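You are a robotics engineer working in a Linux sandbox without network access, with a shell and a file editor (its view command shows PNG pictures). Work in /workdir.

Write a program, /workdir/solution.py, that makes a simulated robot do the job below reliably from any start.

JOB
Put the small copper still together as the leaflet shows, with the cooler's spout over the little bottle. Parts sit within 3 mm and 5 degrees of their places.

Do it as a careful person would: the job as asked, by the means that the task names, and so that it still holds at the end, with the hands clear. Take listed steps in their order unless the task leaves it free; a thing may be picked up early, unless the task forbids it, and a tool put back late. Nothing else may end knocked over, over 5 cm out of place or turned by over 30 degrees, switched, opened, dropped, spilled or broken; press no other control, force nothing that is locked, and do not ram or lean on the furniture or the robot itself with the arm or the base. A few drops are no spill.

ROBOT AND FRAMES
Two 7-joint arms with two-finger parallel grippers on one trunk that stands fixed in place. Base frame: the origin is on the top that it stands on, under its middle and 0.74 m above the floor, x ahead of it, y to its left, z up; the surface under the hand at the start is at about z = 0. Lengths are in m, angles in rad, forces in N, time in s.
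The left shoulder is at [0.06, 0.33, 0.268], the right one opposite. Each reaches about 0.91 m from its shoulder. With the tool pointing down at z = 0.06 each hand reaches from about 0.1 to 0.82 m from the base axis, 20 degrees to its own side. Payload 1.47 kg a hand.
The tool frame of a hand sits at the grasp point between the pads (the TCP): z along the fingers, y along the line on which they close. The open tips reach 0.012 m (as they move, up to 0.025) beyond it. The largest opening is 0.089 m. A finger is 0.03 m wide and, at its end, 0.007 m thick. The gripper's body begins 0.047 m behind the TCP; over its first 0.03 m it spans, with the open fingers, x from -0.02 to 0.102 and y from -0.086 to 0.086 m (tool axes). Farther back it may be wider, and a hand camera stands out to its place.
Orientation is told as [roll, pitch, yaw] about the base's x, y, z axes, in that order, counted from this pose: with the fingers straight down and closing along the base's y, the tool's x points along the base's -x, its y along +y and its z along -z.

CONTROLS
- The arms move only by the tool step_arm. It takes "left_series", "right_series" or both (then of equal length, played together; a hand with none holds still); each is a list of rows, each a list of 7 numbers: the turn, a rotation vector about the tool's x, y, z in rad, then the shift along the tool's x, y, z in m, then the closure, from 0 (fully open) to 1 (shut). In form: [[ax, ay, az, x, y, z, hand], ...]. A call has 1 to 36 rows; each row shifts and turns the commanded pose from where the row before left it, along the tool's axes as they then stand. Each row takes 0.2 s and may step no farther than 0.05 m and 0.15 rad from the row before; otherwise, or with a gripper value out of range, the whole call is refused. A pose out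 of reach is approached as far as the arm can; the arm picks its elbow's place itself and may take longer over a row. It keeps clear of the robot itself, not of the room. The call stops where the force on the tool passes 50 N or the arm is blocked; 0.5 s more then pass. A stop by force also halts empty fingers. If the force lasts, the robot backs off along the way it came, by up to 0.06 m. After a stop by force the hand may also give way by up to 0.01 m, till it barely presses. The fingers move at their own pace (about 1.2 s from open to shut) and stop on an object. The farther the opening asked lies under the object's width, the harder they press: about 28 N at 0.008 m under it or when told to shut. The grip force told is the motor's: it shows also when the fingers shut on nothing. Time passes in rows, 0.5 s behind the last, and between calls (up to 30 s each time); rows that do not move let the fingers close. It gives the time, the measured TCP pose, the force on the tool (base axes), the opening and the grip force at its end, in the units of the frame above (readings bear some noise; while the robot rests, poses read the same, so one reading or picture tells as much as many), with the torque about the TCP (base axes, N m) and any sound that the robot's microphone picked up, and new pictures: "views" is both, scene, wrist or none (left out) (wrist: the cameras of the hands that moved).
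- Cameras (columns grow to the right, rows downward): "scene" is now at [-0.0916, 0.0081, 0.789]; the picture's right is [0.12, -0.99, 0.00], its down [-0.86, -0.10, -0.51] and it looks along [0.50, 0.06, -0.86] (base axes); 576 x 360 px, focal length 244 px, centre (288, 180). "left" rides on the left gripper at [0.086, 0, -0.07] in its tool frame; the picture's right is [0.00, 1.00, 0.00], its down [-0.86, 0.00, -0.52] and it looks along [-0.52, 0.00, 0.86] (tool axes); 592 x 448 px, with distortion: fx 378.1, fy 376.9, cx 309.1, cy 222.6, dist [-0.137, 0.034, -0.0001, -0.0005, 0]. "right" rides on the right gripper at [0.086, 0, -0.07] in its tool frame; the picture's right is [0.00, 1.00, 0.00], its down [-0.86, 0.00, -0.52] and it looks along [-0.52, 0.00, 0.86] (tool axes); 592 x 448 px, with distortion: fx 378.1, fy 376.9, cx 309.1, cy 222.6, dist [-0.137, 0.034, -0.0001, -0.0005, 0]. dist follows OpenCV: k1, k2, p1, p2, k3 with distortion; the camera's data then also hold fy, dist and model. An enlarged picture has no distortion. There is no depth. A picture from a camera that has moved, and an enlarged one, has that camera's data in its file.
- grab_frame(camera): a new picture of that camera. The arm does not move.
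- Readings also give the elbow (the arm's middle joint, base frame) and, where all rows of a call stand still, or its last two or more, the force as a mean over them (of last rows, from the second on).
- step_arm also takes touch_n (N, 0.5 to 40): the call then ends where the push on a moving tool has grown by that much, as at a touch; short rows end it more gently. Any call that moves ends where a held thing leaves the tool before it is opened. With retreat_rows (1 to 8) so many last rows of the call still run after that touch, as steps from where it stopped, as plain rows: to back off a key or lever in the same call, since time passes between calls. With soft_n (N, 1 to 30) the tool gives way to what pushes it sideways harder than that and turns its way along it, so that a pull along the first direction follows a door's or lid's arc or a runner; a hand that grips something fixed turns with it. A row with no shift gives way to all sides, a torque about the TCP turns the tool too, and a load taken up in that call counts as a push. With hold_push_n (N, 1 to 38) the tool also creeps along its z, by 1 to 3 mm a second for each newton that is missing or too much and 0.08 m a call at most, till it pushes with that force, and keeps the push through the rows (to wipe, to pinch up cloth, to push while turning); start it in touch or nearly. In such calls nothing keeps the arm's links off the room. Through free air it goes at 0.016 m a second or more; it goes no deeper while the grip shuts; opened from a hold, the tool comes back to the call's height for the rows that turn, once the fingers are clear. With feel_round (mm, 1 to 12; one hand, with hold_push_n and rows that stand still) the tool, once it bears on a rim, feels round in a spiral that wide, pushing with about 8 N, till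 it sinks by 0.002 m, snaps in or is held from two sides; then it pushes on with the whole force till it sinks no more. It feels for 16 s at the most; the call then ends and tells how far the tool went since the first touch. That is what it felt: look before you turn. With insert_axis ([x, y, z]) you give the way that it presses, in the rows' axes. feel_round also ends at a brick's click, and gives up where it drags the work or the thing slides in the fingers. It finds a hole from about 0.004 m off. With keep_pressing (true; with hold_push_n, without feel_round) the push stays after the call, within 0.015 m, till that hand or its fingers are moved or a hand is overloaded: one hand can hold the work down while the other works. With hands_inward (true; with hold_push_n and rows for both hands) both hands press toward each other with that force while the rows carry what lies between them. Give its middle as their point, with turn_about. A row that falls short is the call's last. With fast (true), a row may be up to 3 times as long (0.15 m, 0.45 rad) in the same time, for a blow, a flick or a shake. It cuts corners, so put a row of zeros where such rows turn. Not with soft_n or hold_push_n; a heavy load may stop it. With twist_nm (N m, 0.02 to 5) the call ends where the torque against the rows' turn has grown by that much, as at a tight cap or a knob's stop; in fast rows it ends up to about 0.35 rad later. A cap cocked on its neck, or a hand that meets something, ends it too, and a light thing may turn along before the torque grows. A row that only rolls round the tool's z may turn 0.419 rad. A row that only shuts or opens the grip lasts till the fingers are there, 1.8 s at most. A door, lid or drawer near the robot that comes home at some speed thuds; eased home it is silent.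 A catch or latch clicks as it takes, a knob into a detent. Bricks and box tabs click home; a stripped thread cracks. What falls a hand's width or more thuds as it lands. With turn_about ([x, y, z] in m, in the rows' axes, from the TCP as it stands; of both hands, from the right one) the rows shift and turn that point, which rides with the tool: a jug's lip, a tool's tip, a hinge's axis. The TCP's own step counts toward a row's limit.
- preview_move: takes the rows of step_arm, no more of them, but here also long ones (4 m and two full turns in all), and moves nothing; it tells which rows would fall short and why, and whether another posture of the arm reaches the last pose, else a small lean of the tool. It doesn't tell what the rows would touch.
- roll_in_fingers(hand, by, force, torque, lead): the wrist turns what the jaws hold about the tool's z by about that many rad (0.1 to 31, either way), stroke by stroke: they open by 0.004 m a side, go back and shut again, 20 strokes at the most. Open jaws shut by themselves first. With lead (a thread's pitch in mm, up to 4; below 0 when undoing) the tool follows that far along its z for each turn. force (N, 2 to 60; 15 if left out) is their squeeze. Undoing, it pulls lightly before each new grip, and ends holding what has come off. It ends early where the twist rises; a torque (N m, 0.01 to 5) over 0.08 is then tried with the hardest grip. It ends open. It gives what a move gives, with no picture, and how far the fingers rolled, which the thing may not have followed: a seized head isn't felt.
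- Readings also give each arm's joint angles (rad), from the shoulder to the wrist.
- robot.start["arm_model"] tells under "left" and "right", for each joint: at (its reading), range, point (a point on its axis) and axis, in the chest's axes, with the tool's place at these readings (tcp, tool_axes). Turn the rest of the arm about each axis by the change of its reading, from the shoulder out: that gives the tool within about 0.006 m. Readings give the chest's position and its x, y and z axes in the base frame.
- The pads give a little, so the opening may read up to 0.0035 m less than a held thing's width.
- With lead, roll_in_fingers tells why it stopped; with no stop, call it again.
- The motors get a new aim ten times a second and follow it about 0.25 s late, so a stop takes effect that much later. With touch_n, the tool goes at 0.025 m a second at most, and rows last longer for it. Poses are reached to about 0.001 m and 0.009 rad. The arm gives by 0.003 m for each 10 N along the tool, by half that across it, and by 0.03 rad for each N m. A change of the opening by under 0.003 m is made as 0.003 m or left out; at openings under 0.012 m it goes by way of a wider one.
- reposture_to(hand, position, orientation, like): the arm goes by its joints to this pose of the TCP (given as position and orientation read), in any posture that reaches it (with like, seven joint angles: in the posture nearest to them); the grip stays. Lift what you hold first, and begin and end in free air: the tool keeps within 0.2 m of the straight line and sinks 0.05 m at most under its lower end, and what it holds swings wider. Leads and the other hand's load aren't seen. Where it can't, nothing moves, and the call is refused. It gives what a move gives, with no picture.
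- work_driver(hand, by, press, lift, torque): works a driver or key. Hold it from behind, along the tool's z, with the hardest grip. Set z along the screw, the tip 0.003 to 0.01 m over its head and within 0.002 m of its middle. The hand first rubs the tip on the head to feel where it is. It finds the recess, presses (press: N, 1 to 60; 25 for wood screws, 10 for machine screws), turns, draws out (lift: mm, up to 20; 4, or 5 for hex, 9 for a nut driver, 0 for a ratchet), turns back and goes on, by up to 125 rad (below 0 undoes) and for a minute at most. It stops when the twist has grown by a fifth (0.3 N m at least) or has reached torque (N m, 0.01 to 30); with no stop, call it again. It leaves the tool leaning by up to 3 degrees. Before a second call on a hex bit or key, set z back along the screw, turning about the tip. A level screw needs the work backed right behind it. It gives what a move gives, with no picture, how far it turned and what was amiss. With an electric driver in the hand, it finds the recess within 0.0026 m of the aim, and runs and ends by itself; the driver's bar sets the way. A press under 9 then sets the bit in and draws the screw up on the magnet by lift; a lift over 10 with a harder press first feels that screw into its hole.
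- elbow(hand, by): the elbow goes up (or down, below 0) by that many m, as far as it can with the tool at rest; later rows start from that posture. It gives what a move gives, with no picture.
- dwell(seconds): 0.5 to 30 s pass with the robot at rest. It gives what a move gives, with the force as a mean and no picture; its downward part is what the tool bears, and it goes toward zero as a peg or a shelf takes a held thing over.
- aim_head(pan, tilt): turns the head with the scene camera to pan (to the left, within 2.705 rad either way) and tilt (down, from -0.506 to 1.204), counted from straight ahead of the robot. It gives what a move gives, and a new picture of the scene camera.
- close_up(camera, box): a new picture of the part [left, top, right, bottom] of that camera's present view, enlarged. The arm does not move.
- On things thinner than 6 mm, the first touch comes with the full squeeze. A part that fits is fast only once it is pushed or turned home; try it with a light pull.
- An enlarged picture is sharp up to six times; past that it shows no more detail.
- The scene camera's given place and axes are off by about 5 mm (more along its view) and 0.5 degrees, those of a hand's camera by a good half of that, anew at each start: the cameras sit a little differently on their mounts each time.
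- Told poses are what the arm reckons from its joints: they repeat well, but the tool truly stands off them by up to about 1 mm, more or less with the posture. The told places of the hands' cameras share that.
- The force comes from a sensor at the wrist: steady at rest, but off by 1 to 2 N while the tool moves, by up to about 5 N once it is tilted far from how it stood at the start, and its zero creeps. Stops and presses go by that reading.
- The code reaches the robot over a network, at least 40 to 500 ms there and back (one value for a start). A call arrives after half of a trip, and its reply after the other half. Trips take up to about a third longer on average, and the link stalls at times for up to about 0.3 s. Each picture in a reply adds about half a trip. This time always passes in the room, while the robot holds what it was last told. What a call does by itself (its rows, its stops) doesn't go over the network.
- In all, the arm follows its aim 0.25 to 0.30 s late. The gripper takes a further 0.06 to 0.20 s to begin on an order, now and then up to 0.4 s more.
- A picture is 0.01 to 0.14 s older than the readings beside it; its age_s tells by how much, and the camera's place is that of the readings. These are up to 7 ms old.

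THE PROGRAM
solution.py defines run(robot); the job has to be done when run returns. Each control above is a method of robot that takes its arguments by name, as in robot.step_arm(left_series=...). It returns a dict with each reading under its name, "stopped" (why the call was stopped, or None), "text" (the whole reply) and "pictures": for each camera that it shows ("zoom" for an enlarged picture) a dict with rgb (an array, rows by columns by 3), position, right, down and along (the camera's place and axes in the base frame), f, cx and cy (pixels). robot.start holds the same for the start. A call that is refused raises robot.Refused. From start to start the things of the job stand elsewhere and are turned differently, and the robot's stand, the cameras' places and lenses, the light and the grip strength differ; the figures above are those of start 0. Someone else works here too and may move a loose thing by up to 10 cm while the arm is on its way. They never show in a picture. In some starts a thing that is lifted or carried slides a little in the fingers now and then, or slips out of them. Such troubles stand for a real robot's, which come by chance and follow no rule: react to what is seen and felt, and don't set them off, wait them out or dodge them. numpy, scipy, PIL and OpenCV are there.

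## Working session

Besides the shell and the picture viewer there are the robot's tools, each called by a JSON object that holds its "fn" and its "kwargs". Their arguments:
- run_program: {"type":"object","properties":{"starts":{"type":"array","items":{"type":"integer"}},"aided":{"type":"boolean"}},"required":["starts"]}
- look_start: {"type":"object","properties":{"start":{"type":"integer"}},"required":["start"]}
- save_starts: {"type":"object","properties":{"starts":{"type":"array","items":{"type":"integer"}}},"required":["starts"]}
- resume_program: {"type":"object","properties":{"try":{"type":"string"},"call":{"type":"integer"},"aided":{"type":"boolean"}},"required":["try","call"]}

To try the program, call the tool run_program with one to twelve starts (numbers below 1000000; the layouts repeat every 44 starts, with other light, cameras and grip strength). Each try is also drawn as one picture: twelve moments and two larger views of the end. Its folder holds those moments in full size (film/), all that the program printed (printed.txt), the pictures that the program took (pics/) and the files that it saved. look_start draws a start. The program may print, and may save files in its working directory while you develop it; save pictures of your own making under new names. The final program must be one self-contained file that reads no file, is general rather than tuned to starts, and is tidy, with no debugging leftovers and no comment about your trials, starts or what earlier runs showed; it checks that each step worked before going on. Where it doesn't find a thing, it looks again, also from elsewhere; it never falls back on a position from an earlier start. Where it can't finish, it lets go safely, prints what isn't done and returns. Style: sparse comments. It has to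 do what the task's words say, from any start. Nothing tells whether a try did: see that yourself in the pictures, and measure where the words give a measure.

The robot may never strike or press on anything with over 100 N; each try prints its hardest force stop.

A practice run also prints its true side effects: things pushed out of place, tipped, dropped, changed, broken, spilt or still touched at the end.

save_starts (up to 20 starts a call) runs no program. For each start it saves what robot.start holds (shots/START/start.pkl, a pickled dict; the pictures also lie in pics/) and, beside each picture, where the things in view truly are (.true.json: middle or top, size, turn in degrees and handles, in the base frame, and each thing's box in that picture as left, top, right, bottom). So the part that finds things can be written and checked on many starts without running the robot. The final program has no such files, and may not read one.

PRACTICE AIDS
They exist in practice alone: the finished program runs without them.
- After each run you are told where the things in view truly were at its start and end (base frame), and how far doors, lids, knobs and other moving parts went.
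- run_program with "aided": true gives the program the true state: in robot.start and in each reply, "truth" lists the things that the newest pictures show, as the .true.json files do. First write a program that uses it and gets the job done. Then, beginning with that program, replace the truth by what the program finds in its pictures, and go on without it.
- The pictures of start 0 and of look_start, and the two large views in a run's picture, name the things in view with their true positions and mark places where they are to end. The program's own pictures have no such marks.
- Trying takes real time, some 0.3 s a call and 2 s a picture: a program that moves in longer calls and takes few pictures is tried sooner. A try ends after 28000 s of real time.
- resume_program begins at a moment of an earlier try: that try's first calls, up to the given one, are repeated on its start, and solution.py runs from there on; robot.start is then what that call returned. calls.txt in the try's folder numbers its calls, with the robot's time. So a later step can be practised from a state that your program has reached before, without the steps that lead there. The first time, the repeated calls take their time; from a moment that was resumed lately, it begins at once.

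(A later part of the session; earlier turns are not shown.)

```bash
cd /workdir && cat src/h_plan.py
```

```text
# ---------------------------------------------------------------- planning grasps and routes

STANDOFF = 0.075
SPINS = spin(np.radians(np.arange(0, 360, 15)))


@dataclass
class Transfer:
    part: Part
    hand: str
    grasp: np.ndarray  # the tool's pose in the part's frame
    width: float
    goal: np.ndarray
    cost: float


def pad_placings(part, width, low, high, slant, depth):
    """Tool poses with the pads on a stretch of a part and their tips that far past its axis, the firmest first."""
    axes, line = rot([0, slant, 0]) @ DOWNWARD, np.outer(np.linspace(low, high, 41), UP)
    found = []
    for height in np.arange(low - 0.012, high + 0.0125, 0.002):
        pose = frame(height * UP - (fingertip(width) - depth) * axes[:, 2], axes)
        x, _, z = apply(inverse(pose), line).T
        inset = np.minimum(0.015 - np.abs(x), 0.0225 - np.abs(fingertip(width) - 0.0225 - z))
        held = np.mean(inset > 0) * (high - low)
        if held > 0.005 and inset.max() > 0.004:
            lever = np.linalg.norm(line[inset > 0].mean(0) - part.body.middle) * abs(np.sin(slant))
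            found.append((0.009 / held + 0.004 / min(inset.max(), 0.012) + 10 * lever, pose))
    return sorted(found, key=lambda option: option[0])


@lru_cache(None)
def grasps(part):
    """Ways to hold a part, each at every spin about its axis: tool poses in its frame, finger openings and costs."""
    found = []
    for (radius, low, high), slant in product(part.grips, np.radians(np.arange(-180, 180, 15))):
        width, kept = round(2 * radius, 4), []
        balls = np.concatenate([gripper(width).balls, CAMERA.balls])
        needed = balls[:, 3] + np.where(balls[:, 2] < -0.03, 5 * MM, -0.4 * MM)
        for depth in (0.013, 0.008, 0.004, 0):
            before = len(kept)
            for cost, pose in pad_placings(part, width, low, high, slant, depth):
                distinct = all(np.linalg.norm(pose[:3, 3] - other) > (3.5 if i < before else 7) * MM
                               for i, other in enumerate(kept))
                if len(kept) < before + 3 and distinct and np.all(part.body.distance(apply(pose, balls[:, :3])) > needed):
                    kept.append(pose[:3, 3])
                    costs = np.full(len(SPINS), cost)
                    if not part.round:
                        tube = [(Shape(part.shape.solids[1]), np.eye(4))]
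                        costs[clearance(carried(SPINS @ pose, hand_balls(width)), tube, 3 * MM) < 2 * MM] = np.inf
                    if part is COOLER:
                        eyes = apply(SPINS @ pose, CAMERA_IN_TOOL[None, :3, 3])[:, 0]
                        costs += 0.8 * ramp(np.abs(heading(eyes)), 1.8, 2.2)
                    found.append((SPINS @ pose, [width] * len(SPINS), costs))
    return tuple(map(np.array, zip(*found)))


def backed(tools, distance):
    return tools @ frame(-distance * UP)


def lean_cost(tools):
    lean = angle_between(tools[..., :3, 2], -UP)
    return np.where(lean < 1.45, 0.8 * lean + 0.7 * lean ** 2, np.inf)


def densely(path):
    return np.concatenate([path, frame((path[1:, :3, 3] + path[:-1, :3, 3]) / 2, path[1:, :3, :3])])


class Planner:
    def __init__(self, rig, world):
        self.rig, self.world = rig, world
        self.setbacks = {part: [] for part in PARTS}

    def obstacles(self, hand, without=None):
        other, = set(HANDS) - {hand}
        return self.world.things(without) + [self.rig.arm_shape(other)] + [
            (shape, self.rig.tool(other)) for shape in (gripper(FULL_OPENING), CAMERA)]

    def arm_gap(self, hand, joints, things):
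        arm = self.rig.arms[hand]
        return clearance(arm.balls(joints)[..., arm.link >= 3, :], things, 0.06)

    def strain(self, hand, tools, widths, things):
        """How awkward tool poses are to move into and out of; infinite where the hand or the arm can't be."""
        arm, cost, gaps = self.rig.arms[hand], np.full(len(tools), np.inf), np.full(len(tools), 0.012)
        for width, distance in product(np.unique(widths), (0, STANDOFF / 2, STANDOFF)):
            pick = (widths == width) & (gaps > 1.5 * MM)
            balls = carried(backed(tools[pick], distance), hand_balls(width))
            gaps[pick] = np.minimum(gaps[pick], clearance(balls, things, 0.012))
        free = gaps > 1.5 * MM
        if free.any():
            tools, joints, worst = tools[free], arm.rest, 0
            for poses, rounds in ((tools, 30), (backed(tools, STANDOFF), 6), (shifted(tools, 0.06 * UP), 6)):
                joints, reached = arm.solve(poses, joints, rounds)
                slack = arm.slack(np.column_stack([joints[:, :6], wrap(joints[:, 6])]))
                gap = self.arm_gap(hand, joints, things)
                span = np.linalg.norm(backed(poses, 0.25)[:, :3, 3] - arm.shoulder, axis=-1)
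                awkward = 2 * ramp(slack, 0.7, 0) ** 2 + 1.5 * ramp(gap, 0.06, 0) ** 2 + 2 * ramp(span, 0.4, 0.75) ** 2
                worst = np.maximum(worst, np.where(reached & (slack > 0.03) & (gap > 0.008), awkward, np.inf))
            cost[free] = worst + 0.004 / gaps[free] - 1 / 3
        return cost

    def has_room(self, transfer, tool):
        balls = carried(tool, hand_balls(transfer.width))
        return clearance(balls, self.obstacles(transfer.hand, transfer.part)) > -1 * MM

    def transfers(self, part, goals, any_spin):
        """Ways to take a part from where it is to one of the goal poses, about the easiest first."""
        held, widths, costs = grasps(part)
        picks, places = self.world.poses[part] @ held, goals[:, None, None] @ held
        for width, pick in self.setbacks[part]:
            alike = np.sum(picks[..., :3, :3] * pick[:3, :3], axis=(-1, -2)) > 2.6
            costs = costs + 0.5 * (widths == width) + alike
        before, after = np.nonzero(np.eye(len(SPINS)) + any_spin)
        turn = angle_between(picks[..., :3, 1][:, before], places[..., :3, 1][:, :, after])
        hope = (costs + lean_cost(picks))[:, before] + lean_cost(places)[:, :, after] + 0.08 * turn
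        strains = {hand: (np.full(picks.shape[:-2], np.nan), np.full(places.shape[:-2], np.nan)) for hand in HANDS}
        offered = -np.inf
        for bound in hope.min() + np.array([0.7, 1.6, 3, np.inf]):
            goal, style, pair = np.nonzero(hope < bound)
            totals = []
            for hand, known in strains.items():
                total = hope[goal, style, pair]
                for tools, strain, index in zip((picks, places), known,
                                                ((style, before[pair]), (goal, style, after[pair]))):
                    new = np.zeros(strain.shape, bool)
                    new[tuple(axis[total < np.inf] for axis in index)] = True
                    new &= np.isnan(strain)
                    strain[new] = self.strain(hand, tools[new], np.broadcast_to(widths, new.shape)[new],
                                              self.obstacles(hand, part))
                    total = total + np.nan_to_num(strain[index], nan=np.inf, posinf=np.inf)
                totals.append(total)
            totals = np.array(totals)
            sides, chosen = np.nonzero((totals >= offered) & (totals < bound))
            for side, i in sorted(zip(sides, chosen), key=lambda at: totals[at]):
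                yield Transfer(part, list(HANDS)[side], held[style[i], before[pair[i]]], widths[style[i], 0],
                               goals[goal[i]] @ SPINS[after[pair[i]] - before[pair[i]]], totals[side, i])
            offered = bound

    def raised(self, hand, part, pose):
        """How far a part must rise from a pose to be free of everything."""
        rises = np.arange(0.03, 0.125, 0.005)
        balls = carried(shifted(pose, np.outer(rises, UP)), part.shape.balls)
        return rises[np.argmax(clearance(balls, self.obstacles(hand, part), 0.018))] * UP

    def routes(self, hand, start, joints, goal, width, part=None, grasp=None):
        """Paths from start to goal that keep clear of things, the lowest first, with the joints at their end."""
        arm, things = self.rig.arms[hand], self.obstacles(hand, part)
        balls = [gripper(width).balls, CAMERA.balls] + ([carried(inverse(grasp), part.shape.balls)] if part else [])
        balls = np.concatenate(balls)
        first, last = clearance(carried(np.array([start, goal]), balls), things) - 3 * MM
        margin = min(0.025, first, max(last, -2 * MM))
        outward = unit(((start[:3, 3] + goal[:3, 3]) / 2 - arm.shoulder) * [1, 1, 0])
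        heights = [0 if part else 0.2, *(max(start[2, 3], goal[2, 3]) + np.array([0, 0.04, 0.09, 0.15, 0.22, 0.3]))]
        for bow, height in product((0, 0.13), heights):
            a, b = (shifted(pose, max(height - pose[2, 3], 0) * UP) for pose in (start, goal))
            for roll in (0, 2 * np.pi, -2 * np.pi):
                legs = [glide(start, a), glide(a, b, roll, bow * outward), glide(b, goal)]
                path = np.concatenate([piece for leg in legs for piece in (leg, leg[-1:])])
                if clearance(carried(densely(path), balls), things).min() >= margin:
                    track = arm.follow(path, joints)
                    if (track is not None and arm.slack(track[3:]).min() >= 0
                            and self.arm_gap(hand, track[3:], self.world.things(part)[len(ROBOT):]).min() > 0.005):
                        yield path, track[-1]

    def rehearse(self, transfer):
        """The path to the part, if the arm can take it there and on to its goal. Otherwise the end that fails."""
        part, hand, width, rig = transfer.part, transfer.hand, transfer.width, self.rig
        pick, place = self.world.poses[part] @ transfer.grasp, transfer.goal @ transfer.grasp
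        ready = backed(pick, STANDOFF)
        lifted = shifted(pick, self.raised(hand, part, self.world.poses[part]))
        hover = shifted(place, self.raised(hand, part, transfer.goal))
        for path, joints in islice(self.routes(hand, rig.tool(hand), rig.joints(hand), ready,
                                               min(width + GAPE, FULL_OPENING)), 3):
            taking = np.concatenate([path, glide(ready, pick), glide(pick, lifted)])
            if rig.allows(hand, taking):
                for onward, _ in islice(self.routes(hand, lifted, joints, hover, width, part, transfer.grasp), 3):
                    if rig.allows(hand, np.concatenate([taking, onward, glide(hover, place),
                                                        glide(place, backed(place, STANDOFF))])):
                        return path, None
                return None, place
        return None, pick

    def choose(self, part, goals, any_spin, limit=np.inf):
        """The easiest transfer that the arm can do, with the path to the part."""
        failed = []
        for transfer in self.transfers(part, goals, any_spin) if len(goals) else ():
            if len(failed) >= 12 or transfer.cost > limit:
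                break
            ends = self.world.poses[part] @ transfer.grasp, transfer.goal @ transfer.grasp
            if not any(hand == transfer.hand and np.all(np.less(apart(end, pose), (0.06, 0.33)))
                       for hand, pose in failed for end in ends):
                path, bad = self.rehearse(transfer)
                if bad is None:
                    return transfer, path
                failed.append((transfer.hand, bad))
        return None

    def free_spots(self, part, count):
        """Level, open places to set a part down, the roomiest near it first."""
        spots = apply(self.world.board, lattice(np.arange(-0.15, 0.18, 0.015), np.arange(-0.42, 0.42, 0.015),
                                                [0]).reshape(-1, 3)) * [1, 1, 0]
        foot = np.ptp(part.body.bounds[:, 0]) / 2 + 0.012
        levels = self.world.ground(spots[:, None] + foot * around(np.arange(0, 6.3, 0.5)))
        spots[:, 2] = levels[:, 0]
        spots = spots[(np.ptp(levels, axis=1) == 0) & (levels[:, 0] < PLATE_TOP * MM)]
        things = [thing for thing in self.world.things(part) if thing[0] not in (FURNITURE, BOARD)]
        room = clearance(np.pad(spots[:, None] + np.outer([0.02, 0.06, 0.12], UP), ((0, 0), (0, 0), (0, 1))), things, 0.2)
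        merit = room - 0.08 * np.linalg.norm(spots - self.world.poses[part][:3, 3], axis=-1)
        chosen = []
        for i in np.argsort(-merit):
            if room[i] > np.abs(part.shape.bounds[:, :2]).max() + 0.02 and all(
                    np.linalg.norm(spots[i] - spot) > 0.09 for spot in chosen):
                chosen.append(spots[i])
        return np.array(chosen[:count]).reshape(-1, 3)

    def put_aside(self, part, limit=np.inf):
        """A transfer that stands a part in an open place, or the pipe in its holder."""
        if part is PIPE:
            return self.choose(part, (self.world.board @ PIPE_IN_HOLDER)[None], False, limit)
        return self.choose(part, frame(self.free_spots(part, 6)), True, limit)

    def plan(self, part):
        """The next transfer that gets a part to its seat: straight there, or first to a better stance on the table."""
        blocker, seat = self.world.in_the_way(part), self.world.seat(part)[None]
        if blocker:
            return self.put_aside(blocker)
        toppled = self.world.poses[part][2, :3] @ seat[0, 2, :3] < -0.7
        return (self.choose(part, seat, part.round, 5.5) or (part is not PIPE and self.put_aside(part, 7))
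                or self.choose(part, seat, part.round) or self.choose(part, self.better_lies(part, toppled), toppled))

    def better_lies(self, part, toppled):
        """Lying poses in open places from which it is easiest to take a part further."""
        pose, rated = self.world.poses[part], []
        stance = frame(axes=rot([0, np.pi / 2, 0]) if toppled else pose[:3, :3]) @ frame(-part.shape.middle)
        for spot, turn in product(self.free_spots(part, 2), SPINS[::3]):
            lying, = rested(part.shape, shifted(turn @ stance, spot)[None], self.world.ground)
            self.world.poses[part] = lying
            goals = self.world.seat(part)[None] if part is PIPE else frame(spot[None])
            onward = next(self.transfers(part, goals, part is not PIPE), None)
            if onward:
                rated.append((onward.cost, lying))
        self.world.poses[part] = pose
        return np.array([lying for cost, lying in rated if cost < min(cost for cost, _ in rated) + 1])
```

```bash
cd /workdir && cat src/i_job.py
```

```text
# ---------------------------------------------------------------- the job

PARKING = {hand: frame((0.28, 0.55 * side, 0.4), upright_tool(1.5 * side)) for hand, side in HANDS.items()}
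TRIES = 10
SEARCH_ORDER = (BOTTLE, DRUM, BOILER, COLUMN, COOLER, HEAD, BURNER, PIPE)

# Rounds of looks for the left hand, mirrored for the right one: x and y looked at, distance and yaw.
TOURS = ([(0.3, 0.3, 0.52, 1.57), (0.33, 0, 0.46, 3.0), (0.33, 0, 0.46, 1.57), (0.33, 0, 0.46, 0)],
         [(0.46, 0.3, 0.42, 2.8), (0.25, 0.35, 0.42, 0.3), (0.2, 0.08, 0.42, 1.0)],
         [(0.5, 0.08, 0.4, 1.3), (0.3, 0.42, 0.4, 3.6), (0.16, 0.15, 0.4, 0)])


class Stuck(Exception):
    pass


class Job:
    def __init__(self, robot):
        self.rig, self.world = Rig(robot), World()
        self.planner = Planner(self.rig, self.world)
        self.scene = None
        self.tries = dict.fromkeys(PARTS, 0)

    def travel(self, hand, goal, part=None, grasp=None):
        rig = self.rig
        for path, _ in islice(self.planner.routes(hand, rig.tool(hand), rig.joints(hand), goal, rig.width(hand),
                                                  part, grasp), 4):
            if rig.allows(hand, path):
                return rig.follow(hand, path)
        return False

    def park(self, hand):
        rig, goal = self.rig, PARKING[hand]
        if apart(rig.tool(hand), goal)[0] > 0.02 and not self.travel(hand, goal):
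            rig.slide(hand, shifted(rig.tool(hand), max(0.42 - rig.tool(hand)[2, 3], 0.02) * UP), touch_n=8)
            rig.reposture(hand, goal)

    def overview(self):
        for hand in HANDS:
            self.park(hand)
        self.scene = self.rig.look("scene", 244 * 1.8 / self.rig.robot.start["pictures"]["scene"]["f"])
        return self.scene

    def scene_close_up(self, point, zoom):
        local = apply(inverse(self.scene.pose), point)
        return self.rig.look("scene", zoom, local[:2] / local[2])

    def look_from(self, hand, poses):
        views = [self.rig.look(hand) for pose in poses if self.travel(hand, pose)]
        self.park(hand)
        return views

    def tour(self, looks):
        middle, views = self.world.board[1, 3], []
        for hand, side in HANDS.items():
            views += self.look_from(hand, [looking_at([x, side * y + middle * (1 - y / 0.45), 0.01], distance,
                                                      side * yaw, 0.25) for x, y, distance, yaw in looks])
        return views

    def get_bearings(self):
        """Finds the stand and the leaflet, and calibrates the cameras on the way. Returns the views that it took."""
        world = self.world
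        for pan, tilt in ((0, 1.05), (0.15, 0.95), (-0.15, 1.15)):
            self.rig.call("aim_head", pan=pan, tilt=tilt)
            scene = self.overview()
            if world.find_stand(scene):
                world.find_leaflet(scene)
                views = [scene, *self.tour(TOURS[0])]
                if world.calibrate(views, self.rig.mount):
                    world.find_leaflet(scene)
                    return views
        raise Stuck("the stand can't be found")

    def take_stock(self):
        """Checks that things are where they were, and looks for the parts that are not."""
        world, tours = self.world, TOURS
        if world.stand is not None and world.stand_is_there(self.overview()):
            views = [self.scene]
        else:
            seated = [part for part in PARTS if world.misfit(part) < 2]
            views, tours = self.get_bearings(), ((), *TOURS[1:])
            world.poses.update({part: world.seat(part) for part in seated})
        if PIPE not in (*world.poses, *world.last_seen):
            world.poses[PIPE] = world.board @ PIPE_IN_HOLDER
        for part in reversed(PARTS):
            if part in world.poses and not world.is_covered(part) and world.match(part, self.scene) < 0.6:
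                world.lose(part)
        for looks in tours:
            missing = [part for part in SEARCH_ORDER if part not in world.poses]
            if missing:
                views += self.tour(looks)
                world.search(missing, views)

    def holds(self, transfer):
        return abs(self.rig.width(transfer.hand) - transfer.width) < 4 * MM

    def let_go(self, hand, width):
        self.rig.grip(hand, width + GAPE)
        self.rig.slide(hand, backed(self.rig.tool(hand), STANDOFF), touch_n=12)

    def set_down(self, hand):
        """Lowers whatever the fingers hold till it rests."""
        if self.rig.width(hand) > 2 * MM and self.rig.closure[hand] == 1:
            self.rig.sink(hand, self.rig.tool(hand), self.rig.tool(hand)[2, 3])

    def confirm(self, part, views):
        """Corrects a part's pose from views, the closest first. If it isn't about there, it counts as lost."""
        world, before = self.world, self.world.poses[part]
        support = world.refine(part, views, 2 * MM)
        middle = frame(part.shape.middle)
        gap, angle = apart(before @ middle, world.poses[part] @ middle)
        if support[0] > 0.25 and gap < 6 * MM and angle < 0.15:
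            return True
        world.poses[part] = before
        world.lose(part)
        return False

    def take(self, transfer, path):
        rig, part, hand = self.rig, transfer.part, transfer.hand
        rig.grip(hand, transfer.width + GAPE)
        if not (rig.follow(hand, path) and self.confirm(part, [rig.look(hand), self.scene])):
            return False
        pick = self.world.poses[part] @ transfer.grasp
        rig.slide(hand, backed(pick, STANDOFF - 0.01))
        if rig.slide(hand, pick, touch_n=5):
            rig.grip(hand, 0)
            if self.holds(transfer):
                return True
        self.let_go(hand, transfer.width)
        return False

    def lower(self, hand, place, overshoot):
        """Lowers the held part onto its place. Returns how far above that it came to rest, if it did."""
        rig, above = self.rig, shifted(place, 0.019 * UP)
        if rig.slide(hand, above, touch_n=5) and not rig.sink(hand, above, 0.019 + overshoot):
            return np.inf
        return rig.tool(hand)[2, 3] - place[2, 3]

    def bring(self, transfer, goal):
        """Carries the held part to a pose and lowers it there, looking how it sits in the fingers before each try."""
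        rig, world, part, hand = self.rig, self.world, transfer.part, transfer.hand
        onto_seat = apart(goal, world.seat(part))[0] < 1 * MM
        rise = self.planner.raised(hand, part, goal)
        if not self.travel(hand, shifted(goal @ transfer.grasp, rise), part, transfer.grasp):
            return False
        for lenience in (0.4, 1, 1):
            if not self.holds(transfer):
                return False
            view = rig.look(hand)
            grasp, support = world.gauge(part, rig.tool(hand), transfer.grasp, view)
            if support < 0.22:
                return False
            transfer.grasp = grasp
            if onto_seat:
                seat = world.sight_seat(part, view.masked((part.shape, rig.tool(hand) @ inverse(grasp))), lenience)
                goal = frame(seat[:3, 3], (goal if part.round else seat)[:3, :3])
            place = goal @ grasp
            if not self.planner.has_room(transfer, place):
                return False
            rig.slide(hand, shifted(place, rise))
            if self.lower(hand, place, 0.006 if onto_seat else 0.03) < (3 * MM if onto_seat else 8 * MM):
                return True
            rig.slide(hand, shifted(place, rise))
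        return False

    def put(self, transfer):
        """Takes the held part to its goal, or else back, and looks how it stands. Tells whether it got there."""
        rig, world, part, hand = self.rig, self.world, transfer.part, transfer.hand
        origin = world.poses.pop(part)
        rig.slide(hand, shifted(rig.tool(hand), self.planner.raised(hand, part, origin)))
        arrived = self.holds(transfer) and self.bring(transfer, transfer.goal)
        if not (arrived or self.holds(transfer) and self.bring(transfer, origin)):
            self.set_down(hand)
        world.poses[part] = rig.tool(hand) @ inverse(transfer.grasp)
        self.let_go(hand, transfer.width)
        view = rig.look(hand)
        self.park(hand)
        self.confirm(part, [view, self.scene_close_up(apply(world.poses[part], part.shape.middle), 5)])
        return arrived

    def advance(self, part):
        """Makes one transfer toward seating a part. A grasp that didn't work out is avoided next time."""
        plan = part in self.world.poses and self.planner.plan(part)
        if not plan:
            self.tries[part] += 2
            if part in self.world.poses:
                self.world.lose(part)
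            return
        transfer, path = plan
        setbacks = self.planner.setbacks[transfer.part]
        setbacks.append((transfer.width, self.world.poses[transfer.part] @ transfer.grasp))
        if self.take(transfer, path) and self.put(transfer):
            setbacks.clear()

    def inspect(self):
        """Measures the finished still from three sides."""
        middle = apply(self.world.stand, 0.17 * UP)
        views = [self.scene_close_up(middle, 3)]
        for hand, side in HANDS.items():
            views += self.look_from(hand, [looking_at(middle, 0.36, 4.4 * side, -0.15)])
        for part in PARTS[2:]:
            self.world.refine(part, views, 1.5 * MM)

    def undone(self):
        """The parts not in place. One that is nearly too far off and still on top counts as such for a few tries."""
        misfits = [self.world.misfit(part) for part in PARTS]
        return [part for i, part in enumerate(PARTS)
                if misfits[i] > (0.75 if self.tries[part] < 3 and min(misfits[i + 1:] + [np.inf]) > 2 else 1)]

    def assemble(self):
        while True:
            self.take_stock()
            if not self.undone():
                self.inspect()
            if not self.undone():
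                return
            part = self.undone()[0]
            self.tries[part] += 1
            if self.tries[part] > TRIES:
                raise Stuck("the %s won't go into place" % part.name)
            try:
                self.advance(part)
            except self.rig.robot.Refused:
                self.withdraw()

    def withdraw(self):
        """Sets down what the hands hold, and takes them out of the way."""
        for hand in HANDS:
            with suppress(self.rig.robot.Refused):
                if self.rig.closure[hand] == 1:
                    self.set_down(hand)
                    self.let_go(hand, self.rig.width(hand))
                self.park(hand)


def run(robot):
    job = Job(robot)
    try:
        job.assemble()
        print("The still is assembled.")
    except (Stuck, robot.Refused) as reason:
        print("Stopped: %s. Not in place: %s." % (reason, ", ".join(part.name for part in job.undone())))
    finally:
        job.withdraw()
```

```bash
cd /workdir && cat src/g_world.py src/f_rig.py src/e_arm.py
```

```text
# ---------------------------------------------------------------- what is where

def carried(poses, balls):
    centres = apply(poses, balls[:, :3])
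    return np.concatenate([centres, np.broadcast_to(balls[:, 3:], centres.shape[:-1] + (1,))], -1)


def clearance(balls, things, cap=0.03):
    """The least gap between each set of balls and the things, up to a cap."""
    gaps = np.full(balls.shape[:-1], cap)
    if not gaps.size:
        return np.zeros(balls.shape[:-2])
    centres, radii = balls[..., :3], balls[..., 3]
    box = lattice(*np.array([centres.reshape(-1, 3).min(0), centres.reshape(-1, 3).max(0)]).T).reshape(-1, 3)
    for shape, pose in things:
        back, reach = inverse(pose), cap + radii.max()
        corners = apply(back, box)
        solids = [s for s in shape.solids if np.all(corners.min(0) < s.bounds[1] + reach)
                  and np.all(corners.max(0) > s.bounds[0] - reach)]
        local = apply(back, centres) if solids else None
        for solid in solids:
            beyond = np.maximum(solid.bounds[0] - local, local - solid.bounds[1])
            near = np.maximum(np.maximum(beyond[..., 0], beyond[..., 1]), beyond[..., 2]) - radii < gaps
            gaps[near] = np.minimum(gaps[near], solid.distance(local[near]) - radii[near])
    return gaps.min(-1)


def best_placing(view, probes, xs, ys, yaws):
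    """The pose on the table at which the probes (points, map, weight) collect the most, and how much."""
    spots, best = lattice(xs, ys, [0]).reshape(-1, 3), (None, -np.inf)
    for yaw in yaws:
        poses, score = shifted(spin(yaw), spots), 0
        for points, values, weight in probes:
            pixels = np.clip(view.project(apply(poses, points)) + 1.5, 0, view.size + 1).astype(int)
            score += weight * np.pad(values * view.clear, 1)[pixels[..., 1], pixels[..., 0]].mean(1)
        if score.max() > best[1]:
            best = poses[score.argmax()], score.max()
    return best


class World:
    def __init__(self):
        self.board = self.stand = self.leaflet = None
        self.poses, self.last_seen = {}, {}
        self.random = np.random.default_rng(0)

    def things(self, without=None):
        found = list(ROBOT)
        if self.board is not None:
            found += [(STAND, self.stand)] + [(shape, self.board) for shape in (FURNITURE, BOARD, HOLDER)]
        if self.leaflet is not None:
            found += [(LEAFLET_FACE, self.leaflet @ LEAFLET_LEAN), (LEAFLET_BACK, self.leaflet)]
        return found + [(part.shape, pose) for part, pose in self.poses.items() if part is not without]

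    def in_front(self, part):
        return [(STAND, self.stand), (HOLDER, self.board)] + [
            (other.shape, pose) for other, pose in self.poses.items() if other is not part]

    def ground(self, points):
        height = np.zeros(points.shape[:-1])
        for (low, high), pose in ((BOARD.bounds, self.board), (STAND.solids[0].bounds, self.stand)):
            local = apply(inverse(pose), points)[..., :2]
            height[np.all((local > low[:2]) & (local < high[:2]), -1)] = high[2]
        return height

    def seat(self, part):
        return self.stand @ SEATS[part]

    def misfit(self, part):
        """How far a part is from its seat, as a share of what is allowed."""
        if part not in self.poses:
            return np.inf
        pose, seat = self.poses[part], self.seat(part)
        gap = np.linalg.norm(apply(pose, part.shape.middle) - apply(seat, part.shape.middle))
        angle = angle_between(pose[:3, 2], UP) if part.round else apart(pose, seat)[1]
        return max(gap / ALLOWED_GAP, angle / ALLOWED_ANGLE)

    def is_covered(self, part):
        """Whether the next part of the stack sits on this one."""
        return any(below is part and self.misfit(above) < 2 for above, below in BENEATH.items())

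    def in_the_way(self, part):
        """The part that must be moved first so that this one can be lifted and lowered onto its seat."""
        rises = np.outer(np.arange(0.004, 0.06, 0.008), UP)
        swept = carried(np.concatenate([shifted(pose, rises) for pose in (self.poses[part], self.seat(part))]),
                        part.shape.balls)
        for other in reversed(PARTS):
            if other is not part and other in self.poses and (
                    PARTS.index(other) > PARTS.index(part) or self.misfit(other) > 2):
                if clearance(swept, [(other.shape, self.poses[other])]).min() < -1 * MM:
                    return self.in_the_way(other) or other if self.misfit(other) < 2 else other
        return None

    def lose(self, part):
        self.last_seen[part] = self.poses.pop(part)

    def match(self, part, view):
        """How well a distant view bears out a part's pose, taken as perfect if it hardly shows the place."""
        (score,), (shown,) = likeness(part, part.shape, self.poses[part][None], [view], 2, self.in_front(part))
        return score * (shown + 0.25) / shown if shown > 0.4 else 1.0

    def find_stand(self, view):
        plate = lattice(np.linspace(-50, 50, 3), np.linspace(-104, 104, 5), [PLATE_TOP]).reshape(-1, 3) * MM
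        border = np.array([(x, y, BOARD_TOP) for x in (-85, -45, 0, 45, 95) for y in (-140, -95, 0, 95, 140)
                           if abs(x) > 70 or abs(y) > 120]) * MM
        cup, well = (np.array([[*spot, z]]) * MM + 0.018 * around(np.arange(6.0))
                     for spot, z in ((CUP, 128), (FIRE_WELL, PLATE_TOP)))
        light = np.log((view.smooth(2.0).mean(-1) + 8) / (np.median(view.rgb) + 8))
        paints = view.paints()
        probes = [(plate, light, -1), (border, light, 1), (cup, paints["b"], 0.5), (well, paints["k"], 0.3)]
        anew = not (self.poses or self.last_seen)
        yaws = np.arange(0, 2 * np.pi, 0.06) if anew else heading(self.stand[:3, 0]) + np.arange(-1, 1, 0.06)
        pose, _ = best_placing(view, probes, np.arange(0.18, 0.5, 0.008), np.arange(-0.25, 0.3, 0.008), yaws)
        spread, reaches = [6 * MM, 6 * MM, 0, 0, 0, 0.04], [0.016, 0.008, 0.004, 0.002]
        pose, (support,) = max((fit_pose(STAND, pose @ spin(turn), [view], spread, reaches) for turn in (-0.1, 0, 0.1)),
                               key=lambda fit: fit[1][0])
        if support > 0.3:
            self.stand = pose
            if anew:
                self.board, _ = fit_pose(BOARD, pose, [view], spread, reaches, [(STAND, pose), (HOLDER, pose)])
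        return support > 0.3

    def stand_is_there(self, view):
        pose, (support,) = fit_pose(STAND, self.stand, [view], [2 * MM, 2 * MM, 0, 0, 0, 0.01], [6 * MM, 3 * MM],
                                    self.in_front(None)[1:])
        return support > 0.33 and np.all(np.less(apart(pose, self.stand), (2.5 * MM, 0.025)))

    def find_leaflet(self, view):
        def border(inset):
            foot = [(0, y, inset) for y in np.linspace(-0.2, 0.2, 12)]
            sides = [(0, side * (0.21 - inset), z) for side in (-1, 1) for z in np.linspace(0.01, 0.16, 6)]
            return apply(LEAFLET_LEAN, foot + sides)

        white = view.paints()["p"]
        pose, score = best_placing(view, [(border(6 * MM), white, 1), (border(-8 * MM), white, -1)],
                                   np.arange(0.3, 0.7, 0.005), np.arange(-0.5, 0.5, 0.005), np.arange(-0.5, 0.5, 0.025))
        if score > 0.35:
            self.leaflet = pose
        return score > 0.35

    def calibrate(self, views, mount):
        """Fits the poses of stand and board, and the seats of the cameras on their mounts, to views from all round."""
        def placed(x):
            stand, board = (pose @ frame([*x[i:i + 2], x[6]], rot(x[i + 2] * UP))
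                            for i, pose in ((0, self.stand), (3, self.board)))
            return stand, board, {camera: mount[camera] @ nudge(x[7 + 6 * i:]) for i, camera in enumerate(mount)}

        def sights(x):
            stand, board, mounts = placed(x)
            others = [(STAND, stand), *self.in_front(None)[1:]]
            return [(view.remounted(mounts), shape, pose, others[skip:])
                    for view in views for shape, pose, skip in ((STAND, stand, 1), (BOARD, board, 0))]

        errors = np.concatenate([np.repeat([6 * MM, 0.01] if camera == "scene" else [3 * MM, 0.006], 3)
                                 for camera in mount])
        x, support = align(sights, [*(6 * MM, 6 * MM, 0.008) * 2, 0.3 * MM, *0.66 * errors],
                           [0.022, 0.014, 0.008, 0.004, 0.002, 0.001], [*(0.05, 0.05, 0.1) * 2, 0.3 * MM, *errors])
        good = min(np.median(support[::2]), np.median(support[1::2])) > 0.3
        if good:
            self.stand, self.board, mounts = placed(x)
            mount.update(mounts)
        return good

    def search(self, parts, views):
        """Looks for parts all over the table. The better match gets a place that two parts would claim."""
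        views = [view.masked((Shape(STAND.solids[1]), self.stand)) for view in views]
        finds = []
        for part in parts:
            taken = [(other.shape, pose) for other, pose in self.poses.items()]
            taken += [(other.shape, pose) for score, other, pose in finds if score > 0.8]
            spots = [spot for spot in hints(part, views, 12, TABLE + self.board[:2, 3])
                     if clearance(np.array([[*spot[:2], 0.03, 0]]), taken) > 0.003]
            results = [search_near(part, spot, views, self.ground, self.random) for spot in spots[:7]]
            if part in self.last_seen:
                results += [search_about(part, pose, views, self.random)
                            for pose in (self.last_seen[part], self.seat(part))]
            finds += [(score, part, pose) for result in results for pose, score in zip(*result) if score > 0.62]
        for _, part, pose in sorted(finds, key=lambda find: -find[0]):
            if part not in self.poses and clearance(carried(pose, part.body.balls), self.things()) > -5 * MM:
                if part is DRUM and pose[2, 2] < 0:
                    pose = pose @ frame(2 * part.shape.middle, rot([np.pi, 0, 0]))
                self.poses[part] = self.turn_spout(pose, views) if part is COOLER else pose
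                self.refine(part, views, 2 * MM)
                if likeness(part, part.body, self.poses[part][None], views, 2)[0] < 0.62:
                    del self.poses[part]

    def turn_spout(self, pose, views):
        poses = pose @ spin(np.radians(np.arange(0, 360, 4)))
        free = clearance(carried(poses, COOLER.shape.balls), self.things(COOLER)) > -4 * MM
        scores = [spout_likeness(turned, views) for turned in poses]
        return poses[np.argmax(scores + 1.0 * free)]

    def refine(self, part, views, slack):
        """Fits a part's pose to views, from where it is thought to be. Returns how well each then matches."""
        pose, others = self.poses[part], self.in_front(part)
        turn = 0.7 * slack / part.shape.radius
        spread = np.array([slack] * 3 + [turn, turn, 0 if part.round else turn])
        reaches = [3 * slack, 1.5 * slack, 2 * MM, 1 * MM]
        pose, support = fit_pose(part.shape, pose, views, spread, reaches, others, 3 * spread,
                                 pose @ frame(part.body.middle))
        level = self.levelled(part, pose)
        if level is not None:
            spread = np.array([slack, slack, 0, 0, 0, spread[5]])
            level, backing = fit_pose(part.shape, level, views, spread, reaches[1:], others, 3 * spread)
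            if backing.mean() > support.mean() - 0.06:
                pose, support = level, backing
        self.poses[part] = pose
        return support

    def levelled(self, part, pose):
        """The pose set square on the seat or the ground, if that is about how it stands. Pictures tell depth poorly."""
        seat = self.seat(part)
        floor = seat[2, 3] if apart(pose, seat)[0] < 8 * MM else self.ground(pose[None, :3, 3])[0]
        up = pose[:3, :3] @ seat[2, :3]
        if angle_between(up, UP) < 0.07 and -6 * MM < pose[2, 3] - floor < 4 * MM:
            return frame([*pose[:2, 3], floor], swing(up, UP) @ pose[:3, :3])
        return None

    def gauge(self, part, tool, grasp, view):
        """The grasp as a view shows it, and how well that matches. The pads keep the part's axis between them."""
        pose = tool @ inverse(grasp)
        axis = pose[:3, 2]
        across = unit(np.cross(axis, np.cross(tool[:3, 1], axis)))
        pivot = frame(pose[:3, 3] + grasp[2, 3] * axis, np.column_stack([np.cross(across, axis), across, axis]))
        fits = []
        for slack in (2 * MM, 6 * MM):
            spread = np.array([slack, 1 * MM, slack, 0.02, 25 * slack, 0 if part.round else 25 * slack])
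            fits.append(fit_pose(part.shape, pose, [view], spread, [3 * slack, 1.5 * slack, 2 * MM, 1 * MM], (),
                                 spread, pivot))
        pose, (support,) = fits[int(fits[1][1][0] > fits[0][1][0] + 0.03)]
        return inverse(pose) @ tool, support

    def sight_seat(self, part, view, lenience):
        """Where to aim a part, from where a view shows the thing that bears it.

        With a lenience under 1 the aim stays nearer to the true seat, so that play doesn't add up along the stack.
        """
        if part is PIPE:
            ends = [apply(self.poses[below], below.body.bounds[1] * UP) * lenience
                    + self.seat(below)[:3, 3] * (1 - lenience) for below in (HEAD, COOLER)]
            return pipe_between(np.array([*ends[0][:2], self.seat(PIPE)[2, 3] - SHORT_LEG]), ends[1])
        shape, pose, nominal = STAND, self.stand, self.stand
        if part in (BOILER, COLUMN, HEAD):
            below = BENEATH[part]
            shape, pose, nominal = below.shape, self.poses[below], self.seat(below)
        spread = np.array([1.5, 1.5, 0.4, 0, 0, 0]) * MM
        fitted, (support,) = fit_pose(shape, pose, [view], spread, [4 * MM, 2 * MM, 1 * MM],
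                                      [thing for thing in self.in_front(part) if thing[0] is not shape], spread)
        top = shape.bounds[1] * UP
        offset = apply(fitted if support > 0.3 else pose, top) - apply(nominal, top)
        return shifted(self.seat(part), offset * [1, 1, 0] * (1 if shape is STAND else lenience))


# ---------------------------------------------------------------- the robot

HANDS = {"left": 1, "right": -1}
CAMERA_IN_TOOL = frame((0.086, 0, -0.07), np.array([[0, 1, 0], [-0.8561, 0, -0.5168], [-0.5168, 0, 0.8561]]).T)


def glide(a, b, roll=0.0, bow=(0, 0, 0), pitch=0.04):
    """Tool poses from a to b, in steps that make a row each. roll adds whole turns, bow bends the line."""
    tilt = rotvec(swing(a[:3, 2], b[:3, 2]))
    roll += rotvec((rot(tilt) @ a[:3, :3]).T @ b[:3, :3])[2]
    line = b[:3, 3] - a[:3, 3]
    count = 1 + int(max((np.linalg.norm(line) + 2 * np.linalg.norm(bow)) / pitch,
                        np.linalg.norm([*tilt, roll]) / 0.135))
    share = np.arange(1, count + 1)[:, None] / count
    return frame(a[:3, 3] + share * line + np.sin(np.pi * share) * bow,
                 rot(share * tilt) @ a[:3, :3] @ rot(share * roll * UP))


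def upright_tool(yaw, pitch=0.0):
    return Rotation.from_euler("xyz", [0, pitch, yaw]).as_matrix() @ DOWNWARD


def looking_at(spot, distance, yaw, pitch):
    axes = upright_tool(yaw, pitch)
    return frame(spot - axes @ apply(CAMERA_IN_TOOL, distance * UP), axes)


class Rig:
    def __init__(self, robot):
        self.robot, self.state = robot, dict(robot.start)
        self.arms = {hand: Arm(robot.start, hand) for hand in HANDS}
        self.closure = dict.fromkeys(HANDS, 0.0)
        self.mount = {camera: np.eye(4) for camera in (*HANDS, "scene")}

    def call(self, control, **arguments):
        reply = getattr(self.robot, control)(**arguments)
        self.state.update(reply)
        return reply

    def tool(self, hand):
        return tool_pose(self.state, hand)

    def joints(self, hand):
        return np.array(self.state[hand + "_joint angles"])

    def width(self, hand):
        return max(0.0, round(self.state[hand + "_grip_width"], 4))

    def force(self, hand):
        return np.array(self.state[hand + "_wrist_force"])

    def arm_shape(self, hand):
        return Shape(Balls(self.arms[hand].balls(self.joints(hand)))), np.eye(4)

    def rows(self, hand, path):
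        steps = inverse(np.array([self.tool(hand), *path[:-1]])) @ path
        return np.column_stack([rotvec(steps[:, :3, :3]), steps[:, :3, 3], [self.closure[hand]] * len(path)]).tolist()

    def allows(self, hand, path):
        rows = self.rows(hand, path[np.unique(np.linspace(0, len(path) - 1, 36).astype(int))])
        try:
            return "every row is in reach" in self.robot.preview_move(**{hand + "_series": rows})["text"]
        except self.robot.Refused:
            return False

    def follow(self, hand, path, **guard):
        """Moves the tool through poses and tells whether it got to the last one."""
        for first in range(0, len(path), 36):
            piece = path[first:first + 36]
            stopped = self.call("step_arm", **{hand + "_series": self.rows(hand, piece)}, **guard)["stopped"]
            gap, angle = apart(self.tool(hand), piece[-1])
            if stopped or gap > 0.012 or angle > 0.06:
                return False
        return True

    def slide(self, hand, goal, pitch=0.04, **guard):
        return self.follow(hand, glide(self.tool(hand), goal, pitch=pitch), **guard)

    def sink(self, hand, start, depth):
        """Lowers the tool gently along the plumb line from a pose, and tells whether it touched something."""
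        return not self.follow(hand, glide(start, shifted(start, -depth * UP), pitch=1.5 * MM), touch_n=4)

    def reposture(self, hand, goal):
        self.call("reposture_to", hand=hand, position=goal[:3, 3].tolist(), like=self.arms[hand].rest.tolist(),
                  orientation=Rotation.from_matrix(goal[:3, :3] @ DOWNWARD).as_euler("xyz").tolist())

    def grip(self, hand, opening):
        self.closure[hand] = float(np.clip(1 - opening / FULL_OPENING, 0, 1))
        self.call("step_arm", **{hand + "_series": [[0.0] * 6 + [self.closure[hand]]]})

    def look(self, camera, zoom=1.0, toward=(0, 0)):
        """A view through a camera, enlarged about a direction given as the slopes right and down from its axis."""
        whole = self.robot.start["pictures"][camera]
        size = np.array(whole["rgb"].shape[1::-1])
        reach = size / (2 * zoom)
        middle = np.clip([whole["cx"], whole["cy"]] + whole["f"] * np.array(toward), reach, size - reach)
        box = np.rint([*middle - reach, *middle + reach]).astype(int).tolist()
        picture = self.call("close_up", camera=camera, box=box)["pictures"]["zoom"]
        masks = [(gripper(self.width(hand), 1), self.tool(hand)) for hand in HANDS]
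        masks += [(CAMERA, self.tool(hand)) for hand in HANDS if hand != camera]
        return View(camera, picture, self.mount, masks + [*map(self.arm_shape, HANDS), ROBOT[0]])


# ---------------------------------------------------------------- kinematics

class Arm:
    def __init__(self, start, hand):
        model = start["arm_model"][hand]
        chest = frame(start["chest position"], np.array(start["chest axes"]).T)
        self.rest, self.limits = np.array(model["at"]), np.array(model["range"]).T
        self.points, self.axes = apply(chest, model["point"]), unit(model["axis"] @ chest[:3, :3].T)
        self.tool = tool_pose(start, hand)
        self.twists = np.zeros((7, 4, 4))
        self.twists[:, :3, :3] = np.cross(np.eye(3), self.axes[:, None])
        self.twists[:, :3, 3] = np.cross(self.points, self.axes)
        self.shoulder, _, _, elbow, wrist, _, flange = self.points
        knee = wrist + 0.18 * self.axes[4] * np.sign(self.axes[4] @ (elbow - wrist))
        runs = [(0, self.shoulder - 0.06 * self.axes[1], self.shoulder + 0.06 * self.axes[1], 0.056),
                (2, self.shoulder, elbow, 0.064), (3, elbow, knee, 0.062), (3, knee, wrist, 0.05),
                (4, wrist - 0.06 * self.axes[5], wrist + 0.06 * self.axes[5], 0.045),
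                (5, flange - 0.13 * self.tool[:3, 2], flange, 0.045)]
        table = np.array([[link, *centre, radius] for link, a, b, radius in runs for centre in spaced(a, b, 0.045)])
        self.link, self.centres, self.radii = table[:, 0].astype(int), table[:, 1:4], table[:, 4]

    def links(self, joints):
        turn = (joints - self.rest)[..., None, None]
        moves = np.eye(4) + np.sin(turn) * self.twists + (1 - np.cos(turn)) * (self.twists @ self.twists)
        for i in range(1, 7):
            moves[..., i, :, :] = moves[..., i - 1, :, :] @ moves[..., i, :, :]
        return moves

    def balls(self, joints):
        moves = self.links(joints)[..., self.link, :3, :]
        centres = (moves[..., :3] @ self.centres[..., None])[..., 0] + moves[..., 3]
        return np.concatenate([centres, np.broadcast_to(self.radii[:, None], centres.shape[:-1] + (1,))], -1)

    def solve(self, poses, joints, rounds):
        """Joint angles for a list of tool poses, from a guess, and whether they reach. The last joint isn't limited."""
        joints = np.array(np.broadcast_to(joints, (len(poses), 7)))
        for i in range(rounds + 1):
            moves = self.links(joints)
            tool = moves[:, 6] @ self.tool
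            error = np.concatenate([poses[:, :3, 3] - tool[:, :3, 3],
                                    0.3 * rotvec(poses[:, :3, :3] @ np.swapaxes(tool[:, :3, :3], 1, 2))], -1)
            if i == rounds:
                return joints, np.linalg.norm(error, axis=-1) < 3 * MM
            axes = (moves[..., :3, :3] @ self.axes[..., None])[..., 0]
            points = (moves[..., :3, :3] @ self.points[..., None])[..., 0] + moves[..., :3, 3]
            transposed = np.concatenate([np.cross(axes, tool[:, None, :3, 3] - points), 0.3 * axes], -1)
            jacobian = np.swapaxes(transposed, 1, 2)
            ease = 0.15 * (self.rest - joints)[..., None] * np.array([[0.2], [1], [0.6], [0], [0.3], [0], [0]])
            ease *= i < rounds - 3
            step = ease + transposed @ np.linalg.solve(jacobian @ transposed + 2e-4 * np.eye(6),
                                                       error[..., None] - jacobian @ ease)
            joints += step[..., 0] / np.maximum(np.abs(step).max(1) / 0.35, 1)
            joints[:, :6] = np.clip(joints[:, :6], *self.limits[:, :6])

    def follow(self, path, joints):
        """Joint angles along a path of tool poses, or None if it can't be followed."""
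        track = []
        for pose in path:
            (joints,), (reached,) = self.solve(pose[None], joints, 4)
            if not reached:
                return None
            track.append(joints)
        return np.array(track)

    def slack(self, joints):
        return np.minimum(joints - self.limits[0], self.limits[1] - joints).min(-1)


def tool_pose(reading, hand):
    return frame(reading[hand + "_position"],
                 Rotation.from_euler("xyz", reading[hand + "_orientation"]).as_matrix() @ DOWNWARD)
```

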